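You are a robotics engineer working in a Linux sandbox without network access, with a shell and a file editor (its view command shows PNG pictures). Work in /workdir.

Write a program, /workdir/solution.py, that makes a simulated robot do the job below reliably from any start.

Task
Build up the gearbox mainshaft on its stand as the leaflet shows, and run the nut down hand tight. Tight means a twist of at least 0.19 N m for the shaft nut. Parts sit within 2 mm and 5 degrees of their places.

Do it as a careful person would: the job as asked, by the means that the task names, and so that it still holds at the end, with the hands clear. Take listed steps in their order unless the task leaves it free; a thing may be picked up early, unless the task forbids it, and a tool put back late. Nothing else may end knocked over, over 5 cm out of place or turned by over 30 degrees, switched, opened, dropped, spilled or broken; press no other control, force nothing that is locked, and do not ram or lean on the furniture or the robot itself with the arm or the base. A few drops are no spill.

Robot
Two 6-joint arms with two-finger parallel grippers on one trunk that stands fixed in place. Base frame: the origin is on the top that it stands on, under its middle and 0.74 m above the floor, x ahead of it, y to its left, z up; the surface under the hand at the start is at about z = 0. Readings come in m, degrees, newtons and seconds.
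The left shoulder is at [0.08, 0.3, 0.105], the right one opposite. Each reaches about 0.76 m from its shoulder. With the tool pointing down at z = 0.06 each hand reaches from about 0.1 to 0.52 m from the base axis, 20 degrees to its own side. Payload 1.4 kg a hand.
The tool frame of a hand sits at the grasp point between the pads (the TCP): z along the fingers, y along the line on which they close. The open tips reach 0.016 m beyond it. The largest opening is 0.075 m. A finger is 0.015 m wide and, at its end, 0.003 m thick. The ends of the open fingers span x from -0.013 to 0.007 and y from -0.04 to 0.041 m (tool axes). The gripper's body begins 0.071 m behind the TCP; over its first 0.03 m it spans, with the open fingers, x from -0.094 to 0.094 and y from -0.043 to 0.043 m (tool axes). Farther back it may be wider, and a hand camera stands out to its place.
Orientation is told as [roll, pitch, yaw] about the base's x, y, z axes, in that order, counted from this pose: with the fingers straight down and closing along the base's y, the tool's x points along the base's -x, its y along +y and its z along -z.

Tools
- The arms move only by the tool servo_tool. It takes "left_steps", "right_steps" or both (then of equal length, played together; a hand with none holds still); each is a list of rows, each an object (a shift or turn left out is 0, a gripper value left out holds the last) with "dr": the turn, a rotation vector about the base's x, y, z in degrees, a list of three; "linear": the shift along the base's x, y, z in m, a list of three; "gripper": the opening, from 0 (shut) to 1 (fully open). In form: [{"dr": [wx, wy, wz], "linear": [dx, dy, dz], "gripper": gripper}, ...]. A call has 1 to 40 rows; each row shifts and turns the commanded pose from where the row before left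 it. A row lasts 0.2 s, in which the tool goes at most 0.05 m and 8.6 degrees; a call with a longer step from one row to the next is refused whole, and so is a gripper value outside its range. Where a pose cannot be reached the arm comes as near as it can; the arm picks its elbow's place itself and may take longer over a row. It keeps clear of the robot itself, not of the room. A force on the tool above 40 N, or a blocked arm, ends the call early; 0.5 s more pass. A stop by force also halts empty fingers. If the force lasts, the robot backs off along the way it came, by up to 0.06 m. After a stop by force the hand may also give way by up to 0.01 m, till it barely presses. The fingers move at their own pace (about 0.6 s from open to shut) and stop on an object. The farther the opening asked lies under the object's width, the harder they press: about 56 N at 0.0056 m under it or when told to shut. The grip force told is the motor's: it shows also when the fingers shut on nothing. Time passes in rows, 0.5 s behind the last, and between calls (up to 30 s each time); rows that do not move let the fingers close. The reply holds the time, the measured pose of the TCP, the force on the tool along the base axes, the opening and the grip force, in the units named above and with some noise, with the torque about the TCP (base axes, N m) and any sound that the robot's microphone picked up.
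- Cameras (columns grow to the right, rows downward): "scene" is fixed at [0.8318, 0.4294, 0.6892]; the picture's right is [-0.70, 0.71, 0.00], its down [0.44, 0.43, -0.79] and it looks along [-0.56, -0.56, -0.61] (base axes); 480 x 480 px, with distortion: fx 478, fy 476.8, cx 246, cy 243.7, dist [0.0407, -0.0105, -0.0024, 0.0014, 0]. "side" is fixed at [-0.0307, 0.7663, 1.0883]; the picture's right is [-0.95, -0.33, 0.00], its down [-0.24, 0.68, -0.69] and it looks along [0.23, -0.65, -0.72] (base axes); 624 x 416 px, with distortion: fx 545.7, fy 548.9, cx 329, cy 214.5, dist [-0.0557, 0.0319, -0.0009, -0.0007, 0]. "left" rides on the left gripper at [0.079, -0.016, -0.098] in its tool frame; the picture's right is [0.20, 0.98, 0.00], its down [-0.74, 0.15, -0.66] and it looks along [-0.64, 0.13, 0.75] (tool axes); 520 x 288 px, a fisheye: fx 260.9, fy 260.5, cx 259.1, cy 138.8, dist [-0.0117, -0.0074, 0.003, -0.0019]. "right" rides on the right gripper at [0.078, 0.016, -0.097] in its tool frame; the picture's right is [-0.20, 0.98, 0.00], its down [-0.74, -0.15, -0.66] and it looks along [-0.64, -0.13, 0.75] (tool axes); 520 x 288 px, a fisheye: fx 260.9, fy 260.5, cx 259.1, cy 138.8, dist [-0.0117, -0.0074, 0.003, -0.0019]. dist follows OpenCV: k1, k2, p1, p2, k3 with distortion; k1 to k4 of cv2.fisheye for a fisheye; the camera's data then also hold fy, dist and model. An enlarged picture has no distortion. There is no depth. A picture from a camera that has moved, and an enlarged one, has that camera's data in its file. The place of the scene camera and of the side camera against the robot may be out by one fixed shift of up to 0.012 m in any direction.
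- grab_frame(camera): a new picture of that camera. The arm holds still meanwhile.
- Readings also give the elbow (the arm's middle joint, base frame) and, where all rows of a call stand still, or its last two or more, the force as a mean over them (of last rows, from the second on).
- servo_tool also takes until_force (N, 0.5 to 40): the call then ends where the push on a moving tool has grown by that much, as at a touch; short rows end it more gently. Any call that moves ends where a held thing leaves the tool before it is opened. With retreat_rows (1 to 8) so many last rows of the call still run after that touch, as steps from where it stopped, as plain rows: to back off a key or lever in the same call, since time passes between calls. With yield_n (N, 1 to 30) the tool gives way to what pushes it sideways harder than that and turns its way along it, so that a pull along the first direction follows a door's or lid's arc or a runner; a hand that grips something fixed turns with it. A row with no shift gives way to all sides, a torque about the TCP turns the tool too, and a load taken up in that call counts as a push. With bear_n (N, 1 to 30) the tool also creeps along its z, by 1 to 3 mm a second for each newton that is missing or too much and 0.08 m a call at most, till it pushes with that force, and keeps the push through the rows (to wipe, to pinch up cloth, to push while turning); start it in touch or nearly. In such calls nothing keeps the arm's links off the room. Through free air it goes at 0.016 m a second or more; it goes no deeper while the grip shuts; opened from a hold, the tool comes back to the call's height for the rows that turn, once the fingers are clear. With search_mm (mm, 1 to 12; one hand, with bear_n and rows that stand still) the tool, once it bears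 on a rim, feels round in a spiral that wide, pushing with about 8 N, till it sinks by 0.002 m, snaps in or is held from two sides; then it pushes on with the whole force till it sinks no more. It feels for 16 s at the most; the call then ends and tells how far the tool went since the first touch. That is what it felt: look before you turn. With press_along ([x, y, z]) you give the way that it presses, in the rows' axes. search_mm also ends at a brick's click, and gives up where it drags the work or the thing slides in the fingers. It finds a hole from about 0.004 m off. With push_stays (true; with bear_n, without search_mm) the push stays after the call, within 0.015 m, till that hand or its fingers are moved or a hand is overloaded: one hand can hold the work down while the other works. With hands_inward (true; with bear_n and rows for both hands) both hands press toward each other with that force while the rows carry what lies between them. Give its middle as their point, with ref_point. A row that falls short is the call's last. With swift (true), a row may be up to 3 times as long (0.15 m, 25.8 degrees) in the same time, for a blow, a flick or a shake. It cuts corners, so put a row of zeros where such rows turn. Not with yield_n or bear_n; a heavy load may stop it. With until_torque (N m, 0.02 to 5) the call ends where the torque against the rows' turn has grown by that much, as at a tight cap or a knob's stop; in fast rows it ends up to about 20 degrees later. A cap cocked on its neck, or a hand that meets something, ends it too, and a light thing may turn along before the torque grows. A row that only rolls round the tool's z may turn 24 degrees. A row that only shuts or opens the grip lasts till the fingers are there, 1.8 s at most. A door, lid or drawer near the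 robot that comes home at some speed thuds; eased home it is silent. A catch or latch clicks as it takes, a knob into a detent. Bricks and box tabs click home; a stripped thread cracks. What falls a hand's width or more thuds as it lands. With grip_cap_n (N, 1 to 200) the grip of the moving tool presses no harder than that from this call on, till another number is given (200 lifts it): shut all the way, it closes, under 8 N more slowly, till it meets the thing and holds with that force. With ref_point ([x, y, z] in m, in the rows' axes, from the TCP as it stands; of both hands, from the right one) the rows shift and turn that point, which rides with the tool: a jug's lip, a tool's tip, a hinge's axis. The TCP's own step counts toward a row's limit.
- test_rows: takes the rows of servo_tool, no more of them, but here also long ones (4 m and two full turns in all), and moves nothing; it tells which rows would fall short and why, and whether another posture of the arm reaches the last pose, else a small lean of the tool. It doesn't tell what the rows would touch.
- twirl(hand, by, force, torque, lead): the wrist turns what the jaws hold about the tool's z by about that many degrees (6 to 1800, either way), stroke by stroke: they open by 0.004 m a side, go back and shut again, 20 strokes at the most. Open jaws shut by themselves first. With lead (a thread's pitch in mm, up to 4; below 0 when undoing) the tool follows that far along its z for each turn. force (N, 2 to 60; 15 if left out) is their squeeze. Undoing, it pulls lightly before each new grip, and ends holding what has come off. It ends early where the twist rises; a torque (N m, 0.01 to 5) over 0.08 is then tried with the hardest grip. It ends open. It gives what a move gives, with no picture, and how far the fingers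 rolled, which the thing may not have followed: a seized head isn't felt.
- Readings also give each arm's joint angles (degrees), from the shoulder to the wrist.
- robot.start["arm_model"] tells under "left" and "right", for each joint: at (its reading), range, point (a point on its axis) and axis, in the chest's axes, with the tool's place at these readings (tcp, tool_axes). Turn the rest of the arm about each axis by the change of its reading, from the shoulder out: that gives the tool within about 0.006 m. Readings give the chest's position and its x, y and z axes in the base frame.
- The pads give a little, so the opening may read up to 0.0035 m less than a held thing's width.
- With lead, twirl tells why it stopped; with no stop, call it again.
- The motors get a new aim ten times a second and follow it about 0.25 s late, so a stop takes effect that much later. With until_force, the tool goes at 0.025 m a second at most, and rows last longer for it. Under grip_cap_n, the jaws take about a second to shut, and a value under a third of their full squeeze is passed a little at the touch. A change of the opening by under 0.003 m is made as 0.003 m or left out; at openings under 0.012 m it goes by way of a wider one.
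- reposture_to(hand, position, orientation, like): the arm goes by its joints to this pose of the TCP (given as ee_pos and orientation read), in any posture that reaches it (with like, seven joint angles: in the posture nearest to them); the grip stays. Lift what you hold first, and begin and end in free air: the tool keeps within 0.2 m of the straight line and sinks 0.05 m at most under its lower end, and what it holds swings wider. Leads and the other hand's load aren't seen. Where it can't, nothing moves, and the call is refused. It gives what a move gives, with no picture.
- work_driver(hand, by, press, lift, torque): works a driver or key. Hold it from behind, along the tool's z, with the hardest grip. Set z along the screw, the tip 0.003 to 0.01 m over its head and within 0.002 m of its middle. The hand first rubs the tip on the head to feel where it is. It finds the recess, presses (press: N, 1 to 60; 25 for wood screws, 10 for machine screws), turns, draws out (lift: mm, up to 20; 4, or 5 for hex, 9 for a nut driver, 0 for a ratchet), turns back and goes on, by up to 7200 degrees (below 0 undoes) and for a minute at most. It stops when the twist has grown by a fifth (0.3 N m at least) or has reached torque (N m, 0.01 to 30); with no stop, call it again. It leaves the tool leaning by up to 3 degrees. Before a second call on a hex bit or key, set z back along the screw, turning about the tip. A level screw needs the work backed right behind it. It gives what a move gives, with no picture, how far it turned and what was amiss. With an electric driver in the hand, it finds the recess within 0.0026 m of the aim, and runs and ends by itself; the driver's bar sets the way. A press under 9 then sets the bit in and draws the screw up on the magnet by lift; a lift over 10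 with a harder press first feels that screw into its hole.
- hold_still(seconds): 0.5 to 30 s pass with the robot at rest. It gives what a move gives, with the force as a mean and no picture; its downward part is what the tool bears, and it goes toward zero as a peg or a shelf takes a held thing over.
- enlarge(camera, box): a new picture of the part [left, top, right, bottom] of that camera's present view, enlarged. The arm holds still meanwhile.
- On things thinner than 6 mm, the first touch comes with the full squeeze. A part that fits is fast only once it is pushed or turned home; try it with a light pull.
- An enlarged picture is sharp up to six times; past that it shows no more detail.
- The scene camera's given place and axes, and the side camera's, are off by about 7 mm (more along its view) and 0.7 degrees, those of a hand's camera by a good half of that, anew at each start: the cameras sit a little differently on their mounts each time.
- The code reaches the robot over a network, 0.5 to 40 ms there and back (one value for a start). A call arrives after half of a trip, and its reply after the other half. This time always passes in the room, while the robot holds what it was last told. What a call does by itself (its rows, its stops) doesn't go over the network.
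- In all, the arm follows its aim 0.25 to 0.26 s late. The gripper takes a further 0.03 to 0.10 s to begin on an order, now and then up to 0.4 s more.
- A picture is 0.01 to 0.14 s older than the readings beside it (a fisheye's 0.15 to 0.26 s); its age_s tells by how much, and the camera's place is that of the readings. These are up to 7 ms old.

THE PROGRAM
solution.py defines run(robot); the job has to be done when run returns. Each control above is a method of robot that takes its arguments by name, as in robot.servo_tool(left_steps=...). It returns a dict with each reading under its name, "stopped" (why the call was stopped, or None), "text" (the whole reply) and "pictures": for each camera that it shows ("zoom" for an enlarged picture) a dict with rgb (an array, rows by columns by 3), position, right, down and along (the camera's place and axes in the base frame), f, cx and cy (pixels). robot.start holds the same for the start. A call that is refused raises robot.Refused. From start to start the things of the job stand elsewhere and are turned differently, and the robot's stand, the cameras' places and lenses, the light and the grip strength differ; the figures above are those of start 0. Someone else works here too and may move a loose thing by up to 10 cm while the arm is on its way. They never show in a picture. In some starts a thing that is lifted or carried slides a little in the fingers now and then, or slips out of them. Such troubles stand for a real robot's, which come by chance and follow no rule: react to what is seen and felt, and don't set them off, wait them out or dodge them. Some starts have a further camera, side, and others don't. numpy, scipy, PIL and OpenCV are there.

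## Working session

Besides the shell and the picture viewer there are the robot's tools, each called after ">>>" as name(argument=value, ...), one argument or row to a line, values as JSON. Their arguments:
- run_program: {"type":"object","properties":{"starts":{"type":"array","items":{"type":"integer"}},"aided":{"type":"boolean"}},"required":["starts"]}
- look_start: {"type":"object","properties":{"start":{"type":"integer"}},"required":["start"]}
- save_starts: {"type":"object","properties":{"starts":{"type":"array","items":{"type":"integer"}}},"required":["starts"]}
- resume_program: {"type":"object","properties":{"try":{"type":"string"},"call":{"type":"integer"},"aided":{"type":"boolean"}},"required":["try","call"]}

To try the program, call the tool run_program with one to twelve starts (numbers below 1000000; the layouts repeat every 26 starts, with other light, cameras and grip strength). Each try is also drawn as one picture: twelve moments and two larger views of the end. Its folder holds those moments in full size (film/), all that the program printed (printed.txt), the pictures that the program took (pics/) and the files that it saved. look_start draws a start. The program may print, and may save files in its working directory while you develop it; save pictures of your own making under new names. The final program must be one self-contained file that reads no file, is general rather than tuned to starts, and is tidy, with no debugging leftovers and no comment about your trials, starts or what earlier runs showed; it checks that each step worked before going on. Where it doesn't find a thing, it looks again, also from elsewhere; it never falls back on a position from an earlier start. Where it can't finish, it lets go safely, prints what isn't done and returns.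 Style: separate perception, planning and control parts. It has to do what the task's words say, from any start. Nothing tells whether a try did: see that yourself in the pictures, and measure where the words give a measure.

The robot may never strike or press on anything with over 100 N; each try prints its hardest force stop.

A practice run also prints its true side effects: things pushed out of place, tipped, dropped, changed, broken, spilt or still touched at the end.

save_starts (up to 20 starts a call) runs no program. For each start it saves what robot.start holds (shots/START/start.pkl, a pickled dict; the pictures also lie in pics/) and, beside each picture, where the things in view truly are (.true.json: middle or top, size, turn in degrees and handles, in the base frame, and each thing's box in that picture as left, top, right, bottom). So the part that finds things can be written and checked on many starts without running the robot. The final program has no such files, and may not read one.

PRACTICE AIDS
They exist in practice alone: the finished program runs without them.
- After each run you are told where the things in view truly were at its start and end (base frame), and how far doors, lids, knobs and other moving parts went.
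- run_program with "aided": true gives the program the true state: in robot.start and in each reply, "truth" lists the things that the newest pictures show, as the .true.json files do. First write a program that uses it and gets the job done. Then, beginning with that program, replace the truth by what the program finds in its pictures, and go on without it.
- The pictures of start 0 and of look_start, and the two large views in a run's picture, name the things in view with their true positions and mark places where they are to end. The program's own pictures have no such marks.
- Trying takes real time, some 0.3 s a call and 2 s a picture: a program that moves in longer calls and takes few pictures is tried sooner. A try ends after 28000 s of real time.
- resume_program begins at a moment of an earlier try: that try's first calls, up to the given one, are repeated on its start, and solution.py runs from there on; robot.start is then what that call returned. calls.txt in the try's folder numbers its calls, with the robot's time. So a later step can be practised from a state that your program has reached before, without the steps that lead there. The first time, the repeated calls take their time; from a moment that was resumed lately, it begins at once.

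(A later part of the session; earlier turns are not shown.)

```bash
cd /workdir && cat src/j_arm.py src/k_job.py
```

```text
# ======================================================================================
# Control: the arms
# ======================================================================================
class Rig:
    """The robot and its newest readings."""

    def __init__(self, robot):
        self.robot, self.reading = robot, robot.start

    def call(self, control, **arguments):
        try:
            reply = getattr(self.robot, control)(**arguments)
        except self.robot.Refused as refusal:
            raise Trouble(f"{control} was refused: {refusal}") from None
        if "left_ee_pos" in reply:
            self.reading = reply
        return reply


def cheapest_step(scaled, error, sense):
    """The joint step that best removes a scaled error, moving few joints and reversing fewer."""
    best, weight = (np.inf, np.zeros(6)), np.linalg.norm(scaled, axis=0)
    for chosen in itertools.product((False, True), repeat=6):
        chosen, step = np.array(chosen), np.zeros(6)
        if chosen.any():
            A = scaled[:, chosen]
            step[chosen] = np.linalg.solve(A.T @ A + np.diag(0.01 * weight[chosen] ** 2), A.T @ error)
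            jitter = np.where(np.sign(step) == sense, 0.07, 0.14) * weight * Arm.PLAY * chosen
            best = min(best, (((error - scaled @ step) ** 2).sum() + (jitter ** 2).sum(), step), key=lambda pair: pair[0])
    return best[1]


class Arm:
    """One arm, moved in its joints with the lead that their friction and sag ask for."""
    PLAY = np.array([0.42, 0.95, 1.08, 1.28, 1.18, 0.9]) * DEG
    STIFFNESS = np.array([80, 80, 80, 10, 10, 10.0])
    SAG = np.array([0.0, 0.0, -0.35, 0.1, 0.0, 0.0]) * DEG

    def __init__(self, rig, hand, calibration):
        self.rig, self.hand, self.calibration = rig, hand, calibration
        self.command = self.read_pose
        self.joints = inverse(hand, self.command)
        self.play, self.sag, self.sense = self.PLAY.copy(), self.SAG.copy(), np.zeros(6)

    def read(self, name):
        return self.rig.reading[f"{self.hand}_{name}"]

    @property
    def read_pose(self):
        return Pose(self.read("ee_pos"), Rotation.from_euler("xyz", self.read("orientation"), degrees=True).as_matrix() @ FINGERS_DOWN)

    @property
    def pose(self):
        """Where the tool is believed truly to be."""
        return self.calibration.tool(self.hand, self.joints)

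    @property
    def aim(self):
        return inverse(self.hand, self.command)

    @property
    def width(self):
        return self.read("width")

    def twist_about(self, point):
        """The torque on the tool about the upright line through a point of the tool."""
        return self.read("wrist_torque")[2] - np.cross(self.pose.R @ point, self.read("contact_force"))[2]

    def servo(self, rows, **options):
        reply = self.rig.call("servo_tool", **{f"{self.hand}_steps": rows}, **options)
        motors = inverse(self.hand, self.read_pose)
        self.joints = np.clip(self.joints, motors - Calibration.BACKLASH, motors + Calibration.BACKLASH)
        return reply["stopped"] or ("out of reach" if "out of reach" in reply["text"] else None)

    def grip(self, opening, **options):
        self.servo([{"gripper": float(np.clip(opening / FULL_OPENING, 0, 1))}, {"linear": [0, 0, 0]}], **options)

    def rows(self, aims, pace):
        """Rows through these joint aims, and the commanded pose after each."""
        rows, poses, last = [], [self.command], self.aim
        for aim in aims:
            tools = link_frames(self.hand, between(last, aim))[0][:, 6]
            length = np.linalg.norm(np.diff(tools, axis=0), axis=1).max() * (len(tools) - 1)
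            turning = np.linalg.norm(tool_jacobian(self.hand, (last + aim) / 2)[3:] @ (aim - last))
            count = int(max(length / 0.04, turning / (6.5 * DEG), np.abs(aim - last).max() / (7 * DEG)) / pace) + 1
            for k in range(1, count + 1):
                poses.append(forward(self.hand, last + (aim - last) * k / count))
                step = poses[-1].minus(poses[-2])
                rows.append({"linear": step[:3].tolist(), "dr": (step[3:] / DEG).tolist()})
            last = aim
        return rows, poses[1:]

    def run(self, aims, pace=1.0, rest=0, check=False, **options):
        """Play joint aims; returns why the robot stopped, if it did."""
        aims = np.clip(aims, JOINT_RANGE[:, 0] + 0.3 * DEG, JOINT_RANGE[:, 1] - 0.3 * DEG)
        rows, poses = self.rows(aims, pace)
        rows, poses = rows + [{"linear": [0, 0, 0]}] * rest, poses + poses[-1:] * rest
        before = self.joints
        for first in range(0, len(rows), 40):
            some = rows[first:first + 40]
            if check and "fall short" in self.rig.call("test_rows", **{f"{self.hand}_steps": some})["text"]:
                raise Trouble(f"the {self.hand} arm cannot go that way")
            stop = self.servo(some, **options)
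            self.command = self.read_pose if stop else poses[first + len(some) - 1]
            if stop:
                return stop
        moved = self.joints - before
        self.sense = np.where(abs(moved) > 0.15 * DEG, np.sign(moved), self.sense)
        return None

    def learn_friction(self, moving, rate):
        """Update sag and play from how far the joints that just moved trail their aims."""
        miss = np.where(moving, self.aim - self.joints - self.sag - self.play * self.sense, 0)
        self.sag += rate * miss
        self.play = np.clip(self.play + 0.07 * miss * self.sense, 0.5 * self.PLAY, 1.8 * self.PLAY)

    def travel(self, way, pace=1.0):
        """Through free air along joint waypoints."""
        last = way[-1] - ([self.joints] + way)[-2]
        far = abs(last) > 2.5 * DEG
        stop = self.run(way[:-1] + [way[-1] + self.sag + np.where(far, 0.8, 0.5) * self.play * np.sign(last)], pace, rest=1, check=True)
        if stop:
            raise Trouble(f"the {self.hand} arm was stopped on its way ({stop})")
        self.sense = np.where(far, np.sign(last), self.sense)
        self.joints = np.where(far, inverse(self.hand, self.read_pose) - Calibration.BACKLASH * self.sense, self.joints)
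        self.learn_friction(far, 0.4)

    def glide(self, poses, free=False, check=True, push=None, **options):
        """Along closely spaced true poses, one a row, the first being where the tool should be now; push is a point of the
        tool and a force to be kept up there. Returns why it stopped, if it did."""
        path = [self.calibration.joints(self.hand, pose) for pose in poses]
        if min(map(joint_room, path)) < -2 * DEG:
            raise Trouble(f"the {self.hand} arm cannot reach so far")
        path = np.array(path)
        steps = np.diff(path, axis=0)
        drive = np.tanh(steps / (0.1 * np.abs(steps).max(1, keepdims=True) + 1e-9))
        aims = path + self.sag + self.play * np.vstack([0.8 * drive[0], drive])
        if push:
            aims += [self.lead(joints, *push) for joints in path]
        stop = self.run(aims, rest=1, check=check, **options)
        moving = (abs(drive[-1]) > 0.9) & (abs(path[-1] - path[0]) > DEG)
        if free and stop:
            raise Trouble(f"the {self.hand} hand was stopped ({stop})")
        if free:
            self.sense = np.where(moving, np.sign(drive[-1]), self.sense)
            self.learn_friction(moving, 0.4)
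        return stop

    def line(self, goal, step=6 * MM, start=None, **options):
        """Straight to a true pose."""
        start = start or self.pose
        change = goal.minus(start)
        count = int(max(np.linalg.norm(change[:3]), np.linalg.norm(change[3:]) * 0.1) / step) + 1
        return self.glide([start.moved(change * k / count) for k in range(count + 1)], **options)

    def lead(self, joints, point, force, torque=(0, 0, 0)):
        """How far the joints' aims must lie beyond them for this force at a point of the tool, and this torque."""
        lever = forward(self.hand, joints).R @ point
        return tool_jacobian(self.hand, joints).T @ np.r_[force, torque + np.cross(lever, force)] / self.STIFFNESS

    def bear(self, pose, point, force, torque=(0, 0, 0), way=None, pace=0.5):
        """Push from a true pose at which the tool is held up; way is the step that the tool would make if it were free."""
        joints = self.calibration.joints(self.hand, pose)
        if joint_room(joints) < -2 * DEG:
            raise Trouble(f"the {self.hand} arm cannot reach so far")
        step = np.zeros(6) if way is None else np.linalg.solve(tool_jacobian(self.hand, joints), way)
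        drive = np.tanh(step / (0.25 * np.abs(step).max() + 1e-9))
        return self.run([joints + self.sag + step + self.play * drive + self.lead(joints, point, force, torque)], pace, rest=2, check=True)

    def settle(self, pose, point=(0, 0, 0), across=0.6 * MM, along=1.2 * MM, angle=0.6 * DEG, rounds=10):
        """Creep through free air until a point of the tool is this near to where it is at the true pose, and its axes within the angle."""
        goal = self.calibration.joints(self.hand, pose)
        if joint_room(goal) < -2 * DEG:
            raise Trouble(f"the {self.hand} arm cannot reach so far")
        jacobian = tool_jacobian(self.hand, goal)
        jacobian[:3] += np.cross(jacobian[3:].T, pose.R @ point).T
        scaled = jacobian / np.array([across, across, along, angle, angle, angle])[:, None]
        stuck = np.zeros(6)
        for k in range(rounds + 1):
            now = self.joints
            error = scaled @ (goal - now)
            good = max(np.linalg.norm(error[:3]), np.linalg.norm(error[3:])) < 1 + 0.15 * max(0, k - 4)
            if good or k == rounds:
                return good
            step = cheapest_step(scaled, error, self.sense)
            sense = np.sign(step)
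            onward = self.aim + 0.85 * step + sense * stuck
            back = now + self.sag + 0.8 * self.play * sense + 0.7 * step
            aim = np.where((sense == self.sense) | (sense * (back - onward) < 0), onward, back)
            stop = self.run([np.where(sense == 0, self.aim, aim)])
            if stop:
                raise Trouble(f"the {self.hand} hand was stopped ({stop})")
            self.sense = np.where(sense == 0, self.sense, sense)
            moved = (self.joints - now) * sense
            stuck = np.where((sense != 0) & (moved < 0.3 * abs(step)), 0.1 * self.PLAY, 0)
            self.learn_friction((sense != 0) & (moved > 0.15 * DEG), 0.25)
# ======================================================================================
# Control: moving about and looking round
# ======================================================================================
class Worker:
    """The robot with all that it knows; part is the part in a hand, and hold its pose in the tool's axes."""

    def __init__(self, robot):
        self.rig, self.calibration = Rig(robot), Calibration()
        self.arms = {hand: Arm(self.rig, hand, self.calibration) for hand in HANDS}
        self.eyes = Eyes(self.rig, self.arms, self.calibration)
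        self.bench = Bench(self.calibration)
        self.planner = Planner(self.bench, self.arms)
        self.part = self.hold = None
        self.hand = HANDS[0]

    @property
    def arm(self):
        """The arm at work."""
        return self.arms[self.hand]

    def go(self, hand, pose, pace=1.0):
        load = load_balls(self.part.kind, self.hold) if self.part and hand == self.hand else None
        self.arms[hand].travel(self.planner.way(hand, pose, load), pace)

    def park(self, hand):
        if np.linalg.norm(self.arms[hand].pose.p - self.planner.parking[hand].p) > 0.03:
            self.go(hand, self.planner.parking[hand])

    def take_turn(self, hand):
        self.park(other_hand(hand))
        self.hand = hand

    def visit(self, hand, pose):
        """Take an empty hand to a pose; tells whether it got there."""
        try:
            self.take_turn(hand)
            self.go(hand, pose)
        except Trouble:
            return False
        return True


class Scout(Worker):
    """Finds the stand, the leaflet and the parts."""

    def draw_back(self, hand):
        arm = self.arms[hand]
        if arm.width < FULL_OPENING - 3 * MM:
            arm.grip(FULL_OPENING)
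        self.eyes.find_mount(hand)
        arm.line(Pose(arm.pose.p + (-0.02, 0, 0.07), attitude(0, 18 * DEG)), 0.012, free=True)
        arm.line(self.planner.parking[hand], 0.015, free=True)

    def find_stand(self, views):
        """Look for the stand with each hand, which also tells how its camera leans; the pictures are added to the views."""
        for hand in HANDS:
            for lookout in [(40,), (20,), (60,), (0,), (80,), (30, 0.26, 0.21, 20), (55, 0.26, 0.21, 20)]:
                if self.visit(hand, raised_pose(hand, *lookout)):
                    views.append(self.eyes.picture(hand))
                    if self.eyes.find_stand(hand, views[-1], self.bench.stand_found):
                        self.bench.stand_found = True
                        break
        if not self.bench.stand_found:
            raise Trouble("the stand is not to be seen")
        self.bench.unseen = 0.045

    def study_stand(self, hand):
        """Measure the stand from three sides, to learn the arm's errors and how the shaft's splines lie."""
        for swerve in np.array([0, 35, -35]) * DEG:
            pose = self.planner.viewpoint(hand, self.bench.stand(UP * 0.07), swerve, (0.24, 0.28, 0.33))
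            if pose and self.visit(hand, pose):
                view = self.eyes.close_up(hand, stand_outline(self.bench.stand), 16)
                stand, match = self.eyes.stand(view, STAND)
                if match > GOOD_MATCH:
                    turned, lead = best_phase(view, SHAFT_SPLINES, stand, (0, np.pi / 2))
                    self.bench.spline_votes += lead * np.cos(2 * (turned.yaw - stand.yaw))

    def look_over(self, sightings, reach=0.6):
        """Add the round things that the working hand's camera shows, and that are not known yet, to the sightings."""
        blockers = self.bench.blockers()
        for place in round_spots(self.eyes.picture(self.hand), blockers, reach):
            earlier = [other for other in sightings if np.linalg.norm(other.place - place) < 0.035]
            if self.bench.explains(place) or any(other.clear for other in earlier):
                continue
            view = self.eyes.close_up(self.hand, outline(Pose(place), 0.04, -0.025, 0.015), 4)
            sighting = identify(view, place, {kind: self.bench.rest(kind, place) for kind in KINDS}, blockers)
            if all(sighting.lead > other.lead for other in earlier):
                sightings[:] = [other for other in sightings if other not in earlier] + [sighting]
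        return assign(sightings, self.bench.unfitted())

    def note(self, found):
        """Take over where parts were sighted; a part that has a place keeps it unless it was clearly seen elsewhere."""
        changed = [kind for kind, sighting in found.items()
                   if self.bench.parts[kind].pose is None or (sighting.clear and sighting.kind is kind)]
        for kind in changed:
            self.bench.parts[kind].lies_at(found[kind].poses[kind], 5 * MM)
        return changed

    def search(self, kinds, around=None):
        """Look over the bench, first round this place, till these parts are found; tells whether they were."""
        need = np.ones(len(BENCH_CELLS)) if around is None else np.exp(-np.linalg.norm(BENCH_CELLS - around, axis=1) / 0.08) + 0.003
        lookouts, blockers, sightings, found = self.planner.lookouts(), self.bench.blockers(), [], {}
        covers = np.array([oversight(self.eyes.preview(hand, pose), BENCH_CELLS, blockers) for hand, pose in lookouts])
        for look in range(min(26, len(lookouts))):
            missing = any(kind not in found for kind in kinds)
            unclear = [found[kind].place for kind in kinds if kind in found and not found[kind].clear and look < 18]
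            if not missing and not unclear:
                break
            wanted = need * missing / need.sum()
            for place in unclear:
                wanted[np.linalg.norm(BENCH_CELLS - place, axis=1).argmin()] += 0.05
            effort = [1 + 2 * np.linalg.norm(pose.p - self.arms[hand].pose.p) for hand, pose in lookouts]
            k = (covers @ wanted / effort).argmax()
            if self.visit(*lookouts[k]):
                need, found = need * (1 - covers[k]), self.look_over(sightings)
            covers[k] = 0
        self.note(found)
        return all(kind in found for kind in kinds)

    def find_again(self, part):
        """Look for a part that is not where it was; if need be, for all loose parts anew."""
        if not self.search([part.kind], part.last_place):
            for other in self.bench.loose():
                other.lose()
            self.bench.unseen = 0.045
            self.search(self.bench.unfitted())
            self.bench.unseen = 0
        if part.pose is None:
            raise Hopeless(f"the {part.kind.name} is not to be seen")

    def get_ready(self):
        views = []
        for hand in HANDS:
            self.draw_back(hand)
            views.append(self.eyes.picture(hand))
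        self.find_stand(views)
        for hand in HANDS:
            self.study_stand(hand)
        leaflet, share = find_leaflet(views)
        if share > 0.35:
            self.bench.leaflet = leaflet
            self.planner.choose_parking()
        self.search(KINDS)
        on_board = [self.bench.parts[kind].pose for kind in (WASHER, LOWER_RING, UPPER_RING)]
        if all(on_board):
            self.bench.board = board_pose(*(pose.p for pose in on_board))
        self.bench.unseen = 0
```

```bash
cd /workdir && cat src/l_carry.py src/m_fit.py
```

```text
# ======================================================================================
# Control: taking parts and setting them down
# ======================================================================================
class Carrier(Scout):
    """Picks parts up, watches them in the hand, and hands them over by way of the bench."""

    def see_part(self, part):
        """The picture of a loose part, and its pose as seen from where the camera is believed to be."""
        view = self.eyes.close_up(self.hand, outline(part.pose, part.kind.shape.radius + 2 * part.doubt, 0, part.kind.height))
        pose, match = self.eyes.loose_part(view, part.kind, part.pose, part.doubt)
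        if match <= GOOD_MATCH:
            part.lose()
            raise Trouble(f"the {part.kind.name} is not where it was")
        part.lies_at(Pose((*pose.p[:2], part.pose.p[2]), turn(UP * pose.yaw)), 1.5 * MM)
        return view, pose

    def held_outline(self):
        return outline(self.arm.pose @ self.hold, self.part.kind.shape.radius + 2 * MM, -3 * MM, self.part.kind.height + 2 * MM)

    def see_held(self, view, blockers=()):
        """Measure how the part sits in the fingers; it may have slid."""
        kind = self.part.kind
        if not self.grips(kind):
            raise Trouble(f"the {kind.name} has left the fingers")
        hold, match = self.eyes.held_part(view, self.hand, kind, self.hold, blockers)
        if match <= 0.8 * GOOD_MATCH:
            raise Trouble(f"the {kind.name} is not seen in the hand")
        pitch = 2 * np.pi / max(kind.shape.symmetry, 1)
        self.hold = hold.spun(np.round((hold.inv @ self.hold).yaw / pitch) * pitch)

    def grips(self, kind):
        return kind.width - 6.5 * MM < self.arm.width < kind.width + 2.5 * MM

    def close_on(self, part, pose):
        """Shut the fingers on the part, which is at this pose."""
        hold = self.arm.pose.inv @ pose
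        hold.p[1] = 0
        self.arm.grip(0)
        if not self.grips(part.kind):
            raise Trouble(f"the fingers did not close on the {part.kind.name}")
        self.part, self.hold = part, hold
        part.lose()

    def pick(self, part, grasp):
        self.take_turn(grasp.hand)
        arm, kind = self.arm, part.kind
        arm.grip(grasp_opening(kind))
        tool = grasp_pose(kind, part.pose.p, grasp.facing, grasp.lean)
        self.go(arm.hand, tool.shifted(-tool.axis * 0.06))
        if self.note(self.look_over([], 0.3)):
            raise Changed("a part has been moved")
        view, first = self.see_part(part)
        if kind is HUB:
            first = best_phase(view, HUB_BORE, first, np.array([0, 20, 40]) * DEG)[0]
        facing = grasp.facing + (wrap(first.yaw + NUT_FLATS - grasp.facing, 60 * DEG) if kind is NUT else 0)
        tool = grasp_pose(kind, first.p, facing, grasp.lean)
        clear = -tool.axis * (kind.height - tip_height(kind, first.p) + 4 * MM) / np.cos(grasp.lean)
        arm.line(tool.shifted(clear + UP * 3 * MM), free=True)
        _, pose = self.see_part(part)
        tool = grasp_pose(kind, pose.p, facing, grasp.lean)
        arm.settle(tool.shifted(clear), across=1.2 * MM, along=2 * MM, angle=DEG)
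        arm.line(tool.shifted(UP * 1.5 * MM), 4 * MM, free=True)
        arm.settle(tool, (0, 0, PAD_MIDDLE), 0.9 * MM, 0.7 * MM, 0.7 * DEG)
        if kind is HUB:
            pose = pose.spun(np.round((pose.inv @ first).yaw / (20 * DEG)) * 20 * DEG)
        self.close_on(part, pose)
        arm.line(arm.pose.shifted(UP * LIFT), free=True)
        self.see_held(self.eyes.close_up(arm.hand, self.held_outline()))

    def put_down(self, place, facing):
        arm, part = self.arm, self.part
        tool = on_shaft(Pose(R=attitude(facing, self.lean)), self.hold, Pose(place), 0)
        self.go(arm.hand, tool.shifted(UP * LIFT), 0.6)
        self.see_held(self.eyes.close_up(arm.hand, self.held_outline()))
        tool = on_shaft(tool, self.hold, Pose(place), 0)
        arm.line(tool.shifted(UP * 8 * MM), 4 * MM, free=True)
        arm.settle(tool.shifted(UP * 4 * MM), self.hold.p, 3 * MM, 2 * MM, 1.5 * DEG)
        arm.line(arm.pose.shifted(-UP * 7 * MM), 2 * MM)
        part.lies_at(Pose((*(arm.pose @ self.hold).p[:2], place[2])), 4 * MM)
        self.open_hand()
        arm.line(arm.pose.shifted(-arm.pose.axis * 0.05), free=True)
        self.see_part(part)

    @property
    def lean(self):
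        """How far the hand leans when the part in it is level."""
        return np.arccos(-self.hold.axis[2])

    def open_hand(self):
        self.arm.grip(grasp_opening(self.part.kind) if self.part else FULL_OPENING)
        self.part = self.hold = None

    def fetch(self, part):
        """Get the part into a hand that can fit it."""
        if part.pose is None:
            self.find_again(part)
        grasp, place, facing = self.planner.fetching(part)
        try:
            self.pick(part, grasp)
        except Trouble:
            part.failed.append(grasp)
            raise
        if place is not None:
            self.put_down(place, facing)
            self.fetch(part)
# ======================================================================================
# Control: fitting a part on the shaft
# ======================================================================================
ENTRIES = {WASHER: 99 * MM, LARGE_CAGE: 99 * MM, LARGE_GEAR: 83 * MM, LOWER_RING: 83 * MM, HUB: 99 * MM, SLEEVE: 99 * MM,
           UPPER_RING: 101.5 * MM, SMALL_GEAR: 125 * MM}
LET_GO = {LOWER_RING: 1.5 * MM, UPPER_RING: 2.5 * MM}
PUSH_FITS = (LARGE_CAGE, SMALL_CAGE, BEARING)
SPLINE_PITCH = {HUB: 60 * DEG, SLEEVE: 20 * DEG}


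class Fitter(Carrier):
    """Brings the held part down the shaft, and checks where it sits."""

    def sight(self, level):
        """Measure the held part and the shaft in one picture; level is the height of what the part meets next. Returns the stand's pose."""
        stand, stack = self.bench.stand, self.bench.stack
        view = self.eyes.close_up(self.hand, np.vstack([self.held_outline(), outline(stand, 0.02, level - 0.035, level)]))
        self.see_held(view, [(stack, stand)])
        stand, match = self.eyes.stand(view, stack, [(self.part.kind.shape, self.arm.pose @ self.hold)])
        if match <= GOOD_MATCH:
            raise Trouble("the shaft is not seen from the hand")
        return stand

    def height(self, stand):
        return stand.inv((self.arm.pose @ self.hold).p)[2]

    def mating_turn(self, stand):
        """The least turn about the shaft that puts the held part's splines into the gaps."""
        kind, yaw = self.part.kind, (stand.inv @ self.arm.pose @ self.hold).yaw
        if kind not in SPLINE_PITCH:
            return 0.0
        return wrap(30 * DEG * (self.bench.spline_votes > 0) + 10 * DEG * (kind is SLEEVE) - yaw, SPLINE_PITCH[kind])

    def line_up(self, level, across):
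        """Bring the held part onto the shaft's axis, just over this level."""
        arm = self.arm
        for _ in range(3):
            stand = self.sight(level)
            goal = on_shaft(arm.pose, self.hold, stand, level + 3 * MM, self.mating_turn(stand))
            change = goal.minus(arm.pose)
            if max(np.linalg.norm(change[:3]) / (6 * MM), np.linalg.norm(change[3:]) / (3 * DEG)) > 1:
                arm.line(goal.shifted(UP * MM), 4 * MM, free=True)
            arm.settle(goal, self.hold.p, across)
            if np.linalg.norm(change[:2]) < 6 * MM and np.linalg.norm(change[3:]) < 5 * DEG:
                break
        return stand

    def lower(self, stand, height):
        """Down the shaft's axis; returns how far short of the height the part stays."""
        start, top = self.arm.pose, self.height(stand)
        levels = np.linspace(top, height, int(max(top - height, 0) / 0.014) + 2)
        for upper, under in zip(levels, levels[1:]):
            stop = self.arm.line(start.shifted(stand.axis * (under - top)), 2.5 * MM, start.shifted(stand.axis * (upper - top)))
            if stop or self.height(stand) > under + 4 * MM:
                break
        return self.height(stand) - height

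    def press(self, stand, height, limit):
        """Push the held part down with a growing force; returns how far short of the height it stays."""
        start, force = on_shaft(self.arm.pose, self.hold, stand, 0), 4.0
        level = self.height(stand)
        while force <= limit and level > height:
            stop = self.arm.bear(start.shifted(stand.axis * level), self.hold.p, -stand.axis * force, way=np.r_[-stand.axis * 3 * MM, 0, 0, 0])
            before, level = level, self.height(stand)
            force += limit if stop else 4 if before - level < 1.5 * MM else 0
        self.arm.bear(start.shifted(stand.axis * level), self.hold.p, np.zeros(3))
        return self.height(stand) - height

    def wriggle(self, stand):
        """Circle and turn a part that has caught, pushing lightly, till it sinks."""
        level, tool = self.height(stand), self.arm.pose
        reach = SPLINE_PITCH.get(self.part.kind, 8 * DEG) / 2 + 2 * DEG
        corners = np.array([0, 5 * DEG, -5 * DEG, reach, -reach, 0])
        spins = np.concatenate([np.arange(a, b, np.sign(b - a) * DEG) for a, b in zip(corners, corners[1:])])
        poses = [on_shaft(tool, self.hold, stand, level, spin).shifted(heading(0.7 * k) * min(0.5 + 0.08 * k, 2.5) * MM) for k, spin in enumerate(spins)]
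        for first in range(0, len(poses) - 1, 4):
            if self.arm.glide(poses[first:first + 5], push=(self.hold.p, -stand.axis * 5)) or self.height(stand) < level - 2.5 * MM:
                break
        self.arm.bear(on_shaft(self.arm.pose, self.hold, stand, self.height(stand)), self.hold.p, np.zeros(3))

    def sink(self, stand, height, force=0):
        """Bring the part down to this height, and push it there with this force; tells whether it got there."""
        for attempt in range(3):
            if attempt:
                stand = self.sight(self.height(stand))
                if self.height(stand) < height + 2 * MM:
                    return True
                self.wriggle(stand)
            short = self.lower(stand, height)
            if force:
                short = self.press(stand, max(height - 2 * MM, lowest_height(self.hold) + 2 * MM), force) - 2 * MM
            if short < 3.5 * MM:
                return True
        return False

    def come_over_shaft(self, facing):
        """Carry the held part to just over the shaft's end; returns the stand's pose."""
        self.go(self.hand, on_shaft(Pose(R=attitude(facing, self.lean)), self.hold, self.bench.stand, SHAFT_TOP + 0.014), 0.6)
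        return self.line_up(SHAFT_TOP, 1.2 * MM if self.part.kind in ENTRIES else 0.8 * MM)

    def thread_on(self):
        kind = self.part.kind
        approach = self.planner.approach(self.hand, kind, self.lean)
        if approach is None:
            raise Trouble(f"the {kind.name} cannot be brought over the shaft")
        self.seat(self.come_over_shaft(approach.facing))

    def seat(self, stand):
        """From wherever the held part is on the shaft down to its seat, or as far as the hand can go."""
        kind = self.part.kind
        if kind in ENTRIES and self.height(stand) > ENTRIES[kind] - 3 * MM:
            if not self.sink(stand, ENTRIES[kind] + 6 * MM):
                raise Trouble(f"the {kind.name} does not go down the shaft")
            stand = self.line_up(ENTRIES[kind], 0.6 * MM)
        height = max(kind.seat + LET_GO.get(kind, 0.5 * MM), lowest_height(self.hold))
        self.sink(stand, height, 0 if kind in LET_GO else 36 if kind in PUSH_FITS else 16)
        if kind is HUB:
            self.bench.spline_votes = -np.cos(18 * (stand.inv @ self.arm.pose @ self.hold).yaw)

    def let_go(self):
        """Leave the held part on the shaft."""
        self.part.level = self.height(self.bench.stand)
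        self.open_hand()
        self.back_off()

    def back_off(self):
        tool = self.arm.pose
        self.arm.line(tool.shifted(-tool.axis * 0.03 - unit(tool.axis * (1, 1, 0)) * 0.035), 8 * MM, free=True)

    def see_fitted(self, kind):
        """The stand's pose, a part's pose on it, and how well that matches."""
        stand, stack = self.bench.stand, self.bench.stack
        level = self.bench.parts[kind].level or kind.seat
        view = self.eyes.close_up(self.hand, outline(stand, 0.036, kind.seat - 0.03, max(level, kind.seat) + kind.height + 0.025))
        stand, _ = self.eyes.stand(view, stack, [(kind.shape, stand @ Pose(UP * z)) for z in (kind.seat, level)])
        return stand, *self.eyes.part_on_shaft(view, kind, stand, stack)

    def find_on_shaft(self, part, here=True):
        """The stand's pose and the part's pose on it, or None for the latter; looks from elsewhere unless it is plainly home."""
        kind, seen = part.kind, [self.see_fitted(part.kind)] if here else []
        for swerve in np.array([25, -25]) * DEG:
            if any(match > GOOD_MATCH and is_home(kind, pose) for _, pose, match in seen):
                break
            pose = self.planner.viewpoint(self.hand, self.bench.stand(UP * (kind.seat + 0.02)), swerve, (0.2, 0.24, 0.28))
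            if pose and self.visit(self.hand, pose):
                seen.append(self.see_fitted(kind))
        stand, pose, match = max(seen, key=lambda sight: sight[2] + 0.05 * is_home(kind, sight[1]), default=(self.bench.stand, None, 0))
        part.level = pose.p[2] if match > 0.8 * GOOD_MATCH else None
        return stand, pose if part.level else None

    def take_on_shaft(self, part, facing, lean):
        """Grip a part that sits on the shaft; returns the stand's pose."""
        arm, kind = self.arm, part.kind
        arm.grip(grasp_opening(kind))
        tool = grasp_pose(kind, self.bench.stand(UP * part.level), facing, lean)
        self.go(arm.hand, tool.shifted(-tool.axis * 0.03 - heading(facing) * 0.035))
        stand, pose, match = self.see_fitted(kind)
        if match <= 0.8 * GOOD_MATCH:
            raise Trouble(f"the {kind.name} is not seen on the shaft")
        tool = grasp_pose(kind, stand(UP * pose.p[2]), facing, lean)
        tool = tool.shifted(UP * max(0, lowest_height(tool.inv @ stand @ pose) - pose.p[2]))
        arm.line(tool.shifted(UP * MM), 4 * MM, free=True)
        arm.settle(tool, (0, 0, PAD_MIDDLE), 0.9 * MM, MM, DEG)
        self.close_on(part, stand @ pose)
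        return self.sight(pose.p[2])

    def fit(self, part):
        """Take a part from wherever it is to its seat."""
        if part.level:
            approach = self.planner.best_at_shaft(part.kind)
            self.take_turn(approach.hand)
            self.seat(self.take_on_shaft(part, approach.facing, approach.lean))
        else:
            if self.part is None:
                self.fetch(part)
            self.thread_on()
        self.let_go()
        _, pose = self.find_on_shaft(part)
        if pose is None or not is_home(part.kind, pose):
            raise Trouble(f"the {part.kind.name} is not seen on its seat")


def is_home(kind, pose):
    """Whether a part at this pose on the stand sits in its place."""
    return abs(pose.p[2] - kind.seat) < 1.4 * MM and pose.axis[2] > np.cos(3.5 * DEG)
```

```bash
cd /workdir && cat src/n_nut.py src/e_calib.py src/g_eyes.py src/h_room.py
```

```text
# ======================================================================================
# Control: the nut, and the whole job
# ======================================================================================
TIGHT = 0.42
NUT_RUNNING = 0.08
ATTEMPTS = 7


class Builder(Fitter):
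    """Fits the parts in their order, runs the nut down, and recovers from what goes wrong."""

    def nut_pose(self, stand, height, facing, lean):
        return grasp_pose(NUT, stand(UP * height), facing, lean)

    def stroke(self, stand, height, last, lean):
        """Turn the held nut clockwise till the hand faces the last way; returns the twist (N m) that it met beyond running free."""
        arm, first = self.arm, facing_of(self.arm.pose)
        last = first + wrap(last - first)
        middle, twists = self.nut_pose(stand, 0, 0, lean).inv(stand.p), []
        step = 45 * DEG if height > NUT.seat + 1.6 * MM else 10 * DEG
        while first > last + DEG and max(twists, default=0) < TIGHT:
            goal = max(first - (5 * DEG if twists and twists[-1] > 0.12 else step), last)
            stop = arm.glide([self.nut_pose(stand, height, a, lean) for a in np.linspace(first, goal, int((first - goal) / (5 * DEG)) + 2)],
                             push=(middle, -UP * 3))
            twists.append(arm.twist_about(middle) - NUT_RUNNING)
            first = goal if not stop else last
        arm.bear(self.nut_pose(stand, height, facing_of(arm.pose), lean), middle, np.zeros(3))
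        return max(twists, default=0)

    def run_nut_down(self, part):
        """Stroke by stroke, with a look at the nut after each, till it is tight on its seat."""
        twist = 0.0
        if part.level:
            sweep = self.planner.best_at_shaft(NUT)
            self.take_turn(sweep.hand)
            self.arm.grip(grasp_opening(NUT))
            tool = self.nut_pose(self.bench.stand, part.level, sweep.first, sweep.lean)
            self.go(self.hand, tool.shifted(UP * 0.03))
        else:
            if self.part is None:
                self.fetch(part)
            sweep = self.planner.sweep(self.hand, self.lean)
            if sweep is None:
                raise Trouble("the nut cannot be turned from there")
            stand = self.come_over_shaft(sweep.first)
            self.lower(stand, SHAFT_TOP - 3 * MM)
            part.level = SHAFT_TOP
            twist = self.stroke(stand, SHAFT_TOP - MM, sweep.last, sweep.lean)
        arm, levels = self.arm, []
        while True:
            if self.part:
                self.open_hand()
                arm.glide([self.nut_pose(stand, part.level + MM, a, sweep.lean)
                           for a in np.linspace(facing_of(arm.pose), facing_of(arm.pose) + wrap(sweep.first - facing_of(arm.pose)), 22)], free=True)
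            stand, pose, match = self.see_fitted(NUT)
            if match <= GOOD_MATCH:
                raise Trouble("the nut is not seen on the shaft")
            part.level = pose.p[2]
            levels.append(part.level)
            if twist >= TIGHT and is_home(NUT, pose):
                return self.back_off()
            if len(levels) > 6 and levels[-1] > levels[-7] - 0.6 * MM or len(levels) > 50:
                raise Trouble("the nut does not run down")
            facing = sweep.first - ((sweep.first - (stand @ pose).yaw - NUT_FLATS + 8 * DEG) % (60 * DEG) - 8 * DEG)
            tool = self.nut_pose(stand, part.level, facing, sweep.lean)
            if np.linalg.norm(tool.minus(arm.pose) / ([5 * MM] * 3 + [5 * DEG] * 3)) > 1:
                arm.line(tool.shifted(UP * MM), free=True)
            arm.settle(tool, tool.inv(stand(UP * part.level)), 1.2 * MM, angle=DEG)
            self.close_on(part, stand @ pose)
            part.level = levels[-1]
            twist = self.stroke(stand, part.level, sweep.last, sweep.lean)

    def recover(self, part):
        """After a step that failed: let go where that is safe, draw back, and find out where the part is."""
        held = self.part is not None and self.grips(part.kind)
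        place = self.bench.stand.inv((self.arm.pose @ self.hold).p) if self.part else self.bench.stand.inv(self.arm.pose.p)
        at_shaft = np.hypot(*place[:2]) < 0.03
        if held and at_shaft and place[2] < SHAFT_TOP - 3 * MM:
            self.let_go()
        elif held:
            self.arm.line(self.arm.pose.shifted(UP * (0.02 if at_shaft else 0.005)), free=True)
            self.put_down(*self.planner.resting_place(self.hand, part, self.lean))
            return
        else:
            if self.part:
                part.last_place = self.arm.pose.p * (1, 1, 0)
            self.part = None
            self.open_hand()
            if at_shaft:
                self.back_off()
            elif self.arm.pose.p[2] < 0.06:
                self.arm.line(self.arm.pose.shifted(-self.arm.pose.axis * 0.05), free=True)
        if part.pose is None and (part.level or at_shaft):
            self.find_on_shaft(part, at_shaft)

    def mount(self, part):
        for _ in range(ATTEMPTS):
            try:
                self.run_nut_down(part) if part.kind is NUT else self.fit(part)
                return self.bench.fit(part)
            except Changed:
                continue
            except Trouble as trouble:
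                print(f"{trouble}; trying again")
            try:
                self.recover(part)
            except Trouble as trouble:
                print(f"{trouble} while recovering")
        raise Hopeless(f"the {part.kind.name} could not be fitted")

    def stand_down(self):
        """Let go of what is held, and take both hands clear."""
        for step in (lambda: self.part and self.recover(self.part), lambda: self.park(self.hand), lambda: self.park(other_hand(self.hand))):
            try:
                step()
            except Trouble as trouble:
                print(f"{trouble} while drawing back")

    def build(self):
        try:
            self.get_ready()
            for part in self.bench.parts.values():
                self.mount(part)
            print("The mainshaft is built up and its nut is tight.")
        except (Trouble, Hopeless) as trouble:
            print(f"Stopped: {trouble}. Not fitted: {', '.join(kind.name for kind in self.bench.unfitted())}.")
        finally:
            self.stand_down()


def run(robot):
    Builder(robot).build()
# ======================================================================================
# Perception: where the hands and the stand truly are
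# ======================================================================================
class Calibration:
    """A Kalman filter for the stand's place and for each arm's errors: its joints' offsets, a step of its base and one of its tool."""
    PARTS = {"left": slice(0, 18), "right": slice(18, 36), "stand": slice(36, 39)}
    BACKLASH = np.array([0.11, 0.07, 0.03, 0.04, 0.05, 0.07]) * DEG
    NOISE = spread(0.7, 0.2)

    def __init__(self):
        self.x = np.zeros(39)
        arm = np.r_[np.array([0.5, 0.6, 0.6, 3, 1.2, 3]) * DEG, np.array([15, 10, 8]) * MM, np.array([0.6, 1, 0.8]) * DEG,
                    np.array([0.7, 0.7, 1.2]) * MM, np.full(3, 0.2 * DEG)]
        self.P = np.diag(np.r_[arm, arm, 1, 1, 1] ** 2)
        for hand in HANDS:
            self.x[self.PARTS[hand]][[1, 2, 10, 14]] = 0.4 * DEG, 0.3 * DEG, -0.9 * DEG, -1.0 * MM
            for azimuth, r, z in ((0, 0.33, 0.1), (0.9, 0.3, 0.06), (-0.4, 0.25, 0.06), (0.4, 0.42, 0.06)):
                azimuth *= MIRROR[hand][1]
                read = Pose(arm_base(hand) + heading(azimuth) * r + UP * z, attitude(azimuth, 0))
                joints = inverse(hand, read)
                self.update(lambda x: self.tool(hand, joints, x).minus(read)[:3], np.eye(3) * (8 * MM) ** 2)

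    def tool(self, hand, joints, x=None):
        """The true tool pose at these read joint angles."""
        x = (self.x if x is None else x)[self.PARTS[hand]]
        base = Pose(arm_base(hand))
        return base.moved(x[6:12]) @ base.inv @ forward(hand, joints + x[:6]) @ Pose().moved(x[12:])

    def joints(self, hand, tool):
        """The joint angles to be read at this true tool pose, or None."""
        x, base = self.x[self.PARTS[hand]], Pose(arm_base(hand))
        joints = inverse(hand, base @ base.moved(x[6:12]).inv @ tool @ Pose().moved(x[12:]).inv)
        return None if joints is None else joints - x[:6]

    def stand(self, x=None):
        x, y, yaw = (self.x if x is None else x)[self.PARTS["stand"]]
        return Pose((x, y, 0), turn(UP * yaw))

    def guess_stand(self, pose):
        part = self.PARTS["stand"]
        self.x[part] = *pose.p[:2], pose.yaw
        self.P[part], self.P[:, part] = 0, 0
        self.P[part, part] = np.diag([0.08, 0.08, 10 * DEG]) ** 2

    def linear(self, miss):
        """A function of the state, and its slopes."""
        here = miss(self.x)
        return here, np.array([miss(self.x + 1e-5 * e) - here for e in np.eye(len(self.x))]).T / 1e-5

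    def doubt(self, miss):
        slopes = self.linear(miss)[1]
        return slopes @ self.P @ slopes.T

    def update(self, miss, noise):
        """Learn that miss(state) is zero but for the noise; what is far off counts for less."""
        here, slopes = self.linear(miss)
        known = slopes @ self.P @ slopes.T
        surprise = here @ np.linalg.solve(known + noise, here)
        gain = self.P @ slopes.T @ np.linalg.inv(known + noise * max(1, surprise / 12) ** 2)
        self.x = self.x - gain @ here
        self.P = self.P - gain @ slopes @ self.P
        self.P = (self.P + self.P.T) / 2
        return surprise
# ======================================================================================
# Perception: looking and measuring
# ======================================================================================
def outline(pose, radius, low, high):
    """Points round an upright cylinder about a pose."""
    return pose([polar(radius, a, z) for a in np.arange(8) * np.pi / 4 for z in (low, high)])


def stand_outline(stand):
    return np.vstack([outline(stand, 0.085, 0, 0.01), stand([UP * SHAFT_TOP])])


class Eyes:
    """Takes pictures with the hands' cameras, measures things in them, and keeps the calibration up to date."""

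    def __init__(self, rig, arms, calibration):
        self.rig, self.arms, self.calibration = rig, arms, calibration
        self.lenses = {hand: rig.call("grab_frame", camera=hand)["pictures"][hand] for hand in HANDS}
        self.mounts = {hand: camera_mount(hand) for hand in HANDS}
        self.held_matches = {}

    def preview(self, hand, tool):
        """What the camera would cover from this pose of the tool."""
        mount = self.mounts[hand]
        return View(self.lenses[hand], lambda: tool @ mount, [(finger_shape(FULL_OPENING), mount.inv)])

    def picture(self, hand, box=None):
        if box is None:
            picture = self.rig.call("grab_frame", camera=hand)["pictures"][hand]
        else:
            picture = self.rig.call("enlarge", camera=hand, box=[int(round(edge)) for edge in box])["pictures"]["zoom"]
        joints, mount = self.arms[hand].joints, self.mounts[hand]
        return View(picture, lambda x=None: self.calibration.tool(hand, joints, x) @ mount, [(finger_shape(self.arms[hand].width), mount.inv)])

    def close_up(self, hand, points, border=8):
        """An enlarged picture of these points."""
        lens = self.preview(hand, self.arms[hand].pose)
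        pixels = lens.project(points)
        low, high = (np.clip(corner, 0, lens.size) for corner in (pixels.min(0) - border, pixels.max(0) + border))
        half = np.clip((high - low).max() / 2, 36, lens.size.min() / 2)
        middle = np.clip((low + high) / 2, half, lens.size - half)
        return self.picture(hand, [*(middle - half), *(middle + half)])

    def find_mount(self, hand):
        """Tell from the fingers how the camera sits on the hand; returns how well they matched."""
        view = self.picture(hand, (130, 50, 390, 288))
        fit = locate(view, finger_shape(self.arms[hand].width), camera_mount(hand).inv, spread(np.array([3, 3, 4.5]), 0.3))
        if fit.score > 0.5:
            self.mounts[hand] = fit.pose.inv
        return fit.score

    def find_stand(self, hand, view, known):
        """Try the blue patches in a picture till one is the stand; known tells whether it has been found before."""
        for place in blue_spots(view):
            close = self.close_up(hand, stand_outline(Pose(place)), 16)
            camera = close.camera()
            doubt = spread(12, 2.5)
            doubt[:3, :3] += np.outer(place - camera.p, place - camera.p) * 0.08 ** 2
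            fit = locate(close, STAND, camera.inv @ Pose(place), turned_spread(doubt, camera.R.T), close.blockers, False)
            if fit.score > 1.3 * GOOD_MATCH and fit.count > 200:
                if not known:
                    self.calibration.guess_stand(camera @ fit.pose)
                fit.pose = fit.pose.spun(np.round((self.calibration.stand().yaw - (camera @ fit.pose).yaw) / (np.pi / 2)) * np.pi / 2)
                self.learn(close, fit, self.calibration.stand, np.zeros((6, 6)))
                return True
        return False

    def measure(self, view, shape, place, doubt, blockers=(), spin_known=False):
        """Fit a thing expected at place(state), give or take the doubt."""
        camera = view.camera()
        prior = camera.inv @ place(None)
        doubt = doubt + Calibration.NOISE + self.calibration.doubt(lambda x: (view.camera(x) @ prior).minus(place(x)))
        blockers = view.blockers + [(other, camera.inv @ pose) for other, pose in blockers]
        return locate(view, shape, prior, turned_spread(doubt, camera.R.T), blockers, spin_known)

    def learn(self, view, fit, place, doubt):
        """Improve the calibration by a fit of a thing that is at place(state), give or take the doubt."""
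        noise = turned_spread(np.linalg.inv(fit.information + np.linalg.inv(spread(100, 30))), view.camera().R)
        return self.calibration.update(lambda x: (view.camera(x) @ fit.pose).minus(place(x)), noise + Calibration.NOISE + doubt)

    def loose_part(self, view, kind, pose, doubt, blockers=()):
        """The pose of a part that lies flat near this pose, as seen from where the camera is believed to be, and the match."""
        fit = self.measure(view, kind.shape, lambda x: pose, spread(np.array([doubt / MM, doubt / MM, 0.3]), 0.15), blockers)
        if fit.score > GOOD_MATCH:
            seen = view.camera() @ fit.pose
            self.learn(view, fit, lambda x: Pose((*seen.p[:2], pose.p[2]), turn(UP * seen.yaw)), spread(np.array([100, 100, 0.3]), np.array([0.2, 0.2, 30])))
        return view.camera() @ fit.pose, fit.score

    def stand(self, view, stack, blockers=()):
        """The pose of the stand with what is on it, as seen from where the camera is believed to be, and the match."""
        fit = self.measure(view, stack, self.calibration.stand, np.zeros((6, 6)), blockers, True)
        if fit.score <= GOOD_MATCH:
            return self.calibration.stand(), fit.score
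        self.learn(view, fit, self.calibration.stand, np.zeros((6, 6)))
        return view.camera() @ fit.pose, fit.score

    def held_part(self, view, hand, kind, hold, blockers=()):
        """A part's pose in the tool's axes, and the match; it is expected at hold, and sought farther off if it does not match there."""
        mount, camera = self.mounts[hand], view.camera()
        blockers = view.blockers + [(other, camera.inv @ pose) for other, pose in blockers]

        def near(pose, shift, tilt):
            doubt = turned_spread(spread(np.array([shift, 0.7, shift]), np.array([1.0, tilt, 1.0])), mount.R.T)
            return locate(view, kind.shape, mount.inv @ pose, doubt, blockers, False)

        fit = near(hold, 2.5, 3)
        if fit.score < 0.85 * self.held_matches.get(kind, 0.6):
            fit = max([fit] + [near(hold.moved(np.array([0, 0, 0, 0, a, 0]) * DEG), 5, 6) for a in (0, -10, 10, -20, 20)], key=lambda fit: fit.score)
        self.held_matches[kind] = fit.score
        return mount @ fit.pose, fit.score

    def part_on_shaft(self, view, kind, stand, stack):
        """A part's pose in the stand's axes, at whatever height it sits, and the match."""
        stand = view.camera().inv @ stand
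        blockers, small = view.blockers + [(stack, stand)], view.reduced(view.size.max() / 420)
        poses = [stand @ Pose(UP * z) for z in np.arange(kind.seat - 3 * MM, SHAFT_TOP + 3 * MM, 1.2 * MM)]
        scores = np.array([edge_sum(small, kind.shape.smooth, pose, blockers, 1.6) for pose in poses])
        peaks = [k for k in np.argsort(-scores) if scores[k] == scores[max(k - 1, 0):k + 2].max()][:4]
        doubt = turned_spread(spread(np.array([0.7, 0.7, 1.5]), 1.5), stand.R)
        fit = max((locate(view, kind.shape, poses[k], doubt, blockers, False) for k in peaks), key=lambda fit: fit.score * fit.count / (fit.count + 60))
        return stand.inv @ fit.pose, fit.score


def best_phase(view, shape, pose, angles, blockers=()):
    """Of the pose turned by each angle, the one at which these edges match best, and by how much it leads."""
    local = view.camera().inv
    blockers = view.blockers + [(other, local @ place) for other, place in blockers]
    scores = np.array([refine(view, shape, local @ pose.spun(a), local @ pose.spun(a), spread(0.15, 0.2), blockers, (3,)).score for a in angles])
    return pose.spun(angles[scores.argmax()]), np.diff(np.sort(scores))[-1]
# ======================================================================================
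# Planning: the room and the ways through it
# ======================================================================================
class Room:
    """Obstacles: upright cylinders (x, y, radius, top), balls (x, y, z, radius) and convex blocks (planes)."""

    def __init__(self, cylinders=(), balls=(), blocks=()):
        self.cylinders, self.balls, self.blocks = np.reshape(cylinders, (-1, 4)), np.reshape(balls, (-1, 4)), list(blocks)

    def distance(self, points):
        """From each point to the nearest obstacle, the bench aside."""
        p = points[..., None, :]
        aside = np.hypot(p[..., 0] - self.cylinders[:, 0], p[..., 1] - self.cylinders[:, 1]) - self.cylinders[:, 2]
        above = p[..., 2] - self.cylinders[:, 3]
        found = [np.hypot(np.maximum(aside, 0), np.maximum(above, 0)) + np.minimum(np.maximum(aside, above), 0),
                 np.linalg.norm(p - self.balls[:, :3], axis=-1) - self.balls[:, 3]]
        found += [(points @ planes[:, :3].T - planes[:, 3]).max(-1, keepdims=True) for planes in self.blocks]
        return np.concatenate(found, -1).min(-1, initial=1.0)

    def gaps(self, hand, joints, balls):
        """The gap between each ball of an arm and the room, for each set of joint angles."""
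        points = place_balls(hand, joints, balls)
        gap = np.minimum(self.distance(points), points[..., 2] + 0.012 * (np.arange(len(balls)) < FINGER_BALLS)) - balls[:, 4]
        return np.minimum(gap, np.where(balls[:, 0] > 3, own_distance(hand, joints, points) - balls[:, 4], 1))


def own_distance(hand, joints, points):
    """From each point to the arm's own pedestal and upper arm."""
    aside = np.linalg.norm(points[..., :2] - arm_base(hand)[:2], axis=-1) - 0.06
    origins, axes = link_frames(hand, joints)
    local = (points - origins[..., None, 1, :]) @ axes[..., 1, :, :]
    local[..., 2] -= np.clip(local[..., 2], 0, JOINT_STEPS[2, 2])
    return np.minimum(np.hypot(np.maximum(aside, 0), np.maximum(points[..., 2] - 0.15, 0)), np.linalg.norm(local, axis=-1) - 0.05)


MAST = [(-0.3 * z + 0.004, 0, z, 0.036) for z in np.arange(0.1, 0.6, 0.03)] + [(-0.12, 0, 0.67, 0.08), (0, 0, 0.06, 0.05)]


def block(pose, planes):
    """Planes (normal, offset) given in a thing's axes, in the base frame."""
    planes = np.array(planes, float)
    normals = planes[:, :3] @ pose.R.T
    return np.c_[normals, planes[:, 3] + normals @ pose.p]


def between(a, b, step=2 * DEG):
    return a + np.linspace(0, 1, int(np.abs(b - a).max() / step) + 2)[:, None] * (b - a)


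def find_way(hand, start, goal, gap, margin, rng, tries=400):
    """Joint-space waypoints from start to goal; gap(joints) stays over the margin, or near the ends over what it is there."""
    ends = np.array([start, goal])
    end_points, end_gaps = link_frames(hand, ends)[0][:, 6], gap(ends)

    def free(a, b):
        path = between(a, b)
        away = np.linalg.norm(link_frames(hand, path)[0][:, None, 6] - end_points, axis=-1)
        return (gap(path) >= np.minimum(margin, (end_gaps - 1.5 * MM + 0.25 * away).min(1))).all()

    def length(way):
        origins = link_frames(hand, np.array(way))[0][:, 6]
        return np.linalg.norm(np.diff(origins, axis=0), axis=1).sum() + 0.08 * np.abs(np.diff(way, axis=0)).max(1).sum()

    def raised(joints):
        tool = forward(hand, joints)
        inward = -heading(joints[0] * MIRROR[hand][1])
        for rise, back, lean in itertools.product((0.03, 0.06, 0.11, 0.17, 0.22), (0, 0.05, 0.11, -0.06), (0, 25 * DEG)):
            q = inverse(hand, tool.moved(np.r_[UP * rise + inward * back, np.cross(UP, inward) * lean]))
            if joint_room(q) > 3 * DEG:
                yield q

    if free(start, goal):
        return [start, goal]
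    outs, ins = ([end] + [q for q in raised(end) if free(end, q)] for end in ends)
    for a, b in sorted(itertools.product(outs, ins), key=lambda pair: length([start, *pair, goal]))[:250]:
        if free(a, b):
            return shortened([start, a, b, goal], free)
    trees = [[(q, [end, q]) for q in nodes] for end, nodes in zip(ends, (outs, ins))]
    for _ in range(tries):
        azimuth = rng.uniform(*np.sort(ends[:, 0]) + (-0.5, 0.5)) * MIRROR[hand][1]
        q = inverse(hand, Pose(arm_base(hand) + heading(azimuth) * rng.uniform(0.13, 0.42) + UP * rng.uniform(0.07, 0.3),
                               attitude(azimuth + rng.uniform(-1, 1), rng.uniform(0, 50 * DEG))))
        if joint_room(q) < 3 * DEG or gap(q) < margin:
            continue
        links = []
        for tree in trees:
            near = sorted(tree, key=lambda node: np.abs(node[0] - q).sum())[:4]
            links.append(next((way + [q] for node, way in near if free(node, q)), None))
            if links[-1]:
                tree.append((q, links[-1]))
        if all(links):
            return shortened(links[0] + links[1][::-1], free)
    return None


def shortened(way, free):
    kept, k = [way[0]], 0
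    while k < len(way) - 1:
        k = next((j for j in range(len(way) - 1, k + 1, -1) if free(way[k], way[j])), k + 1)
        kept.append(way[k])
    return kept
```

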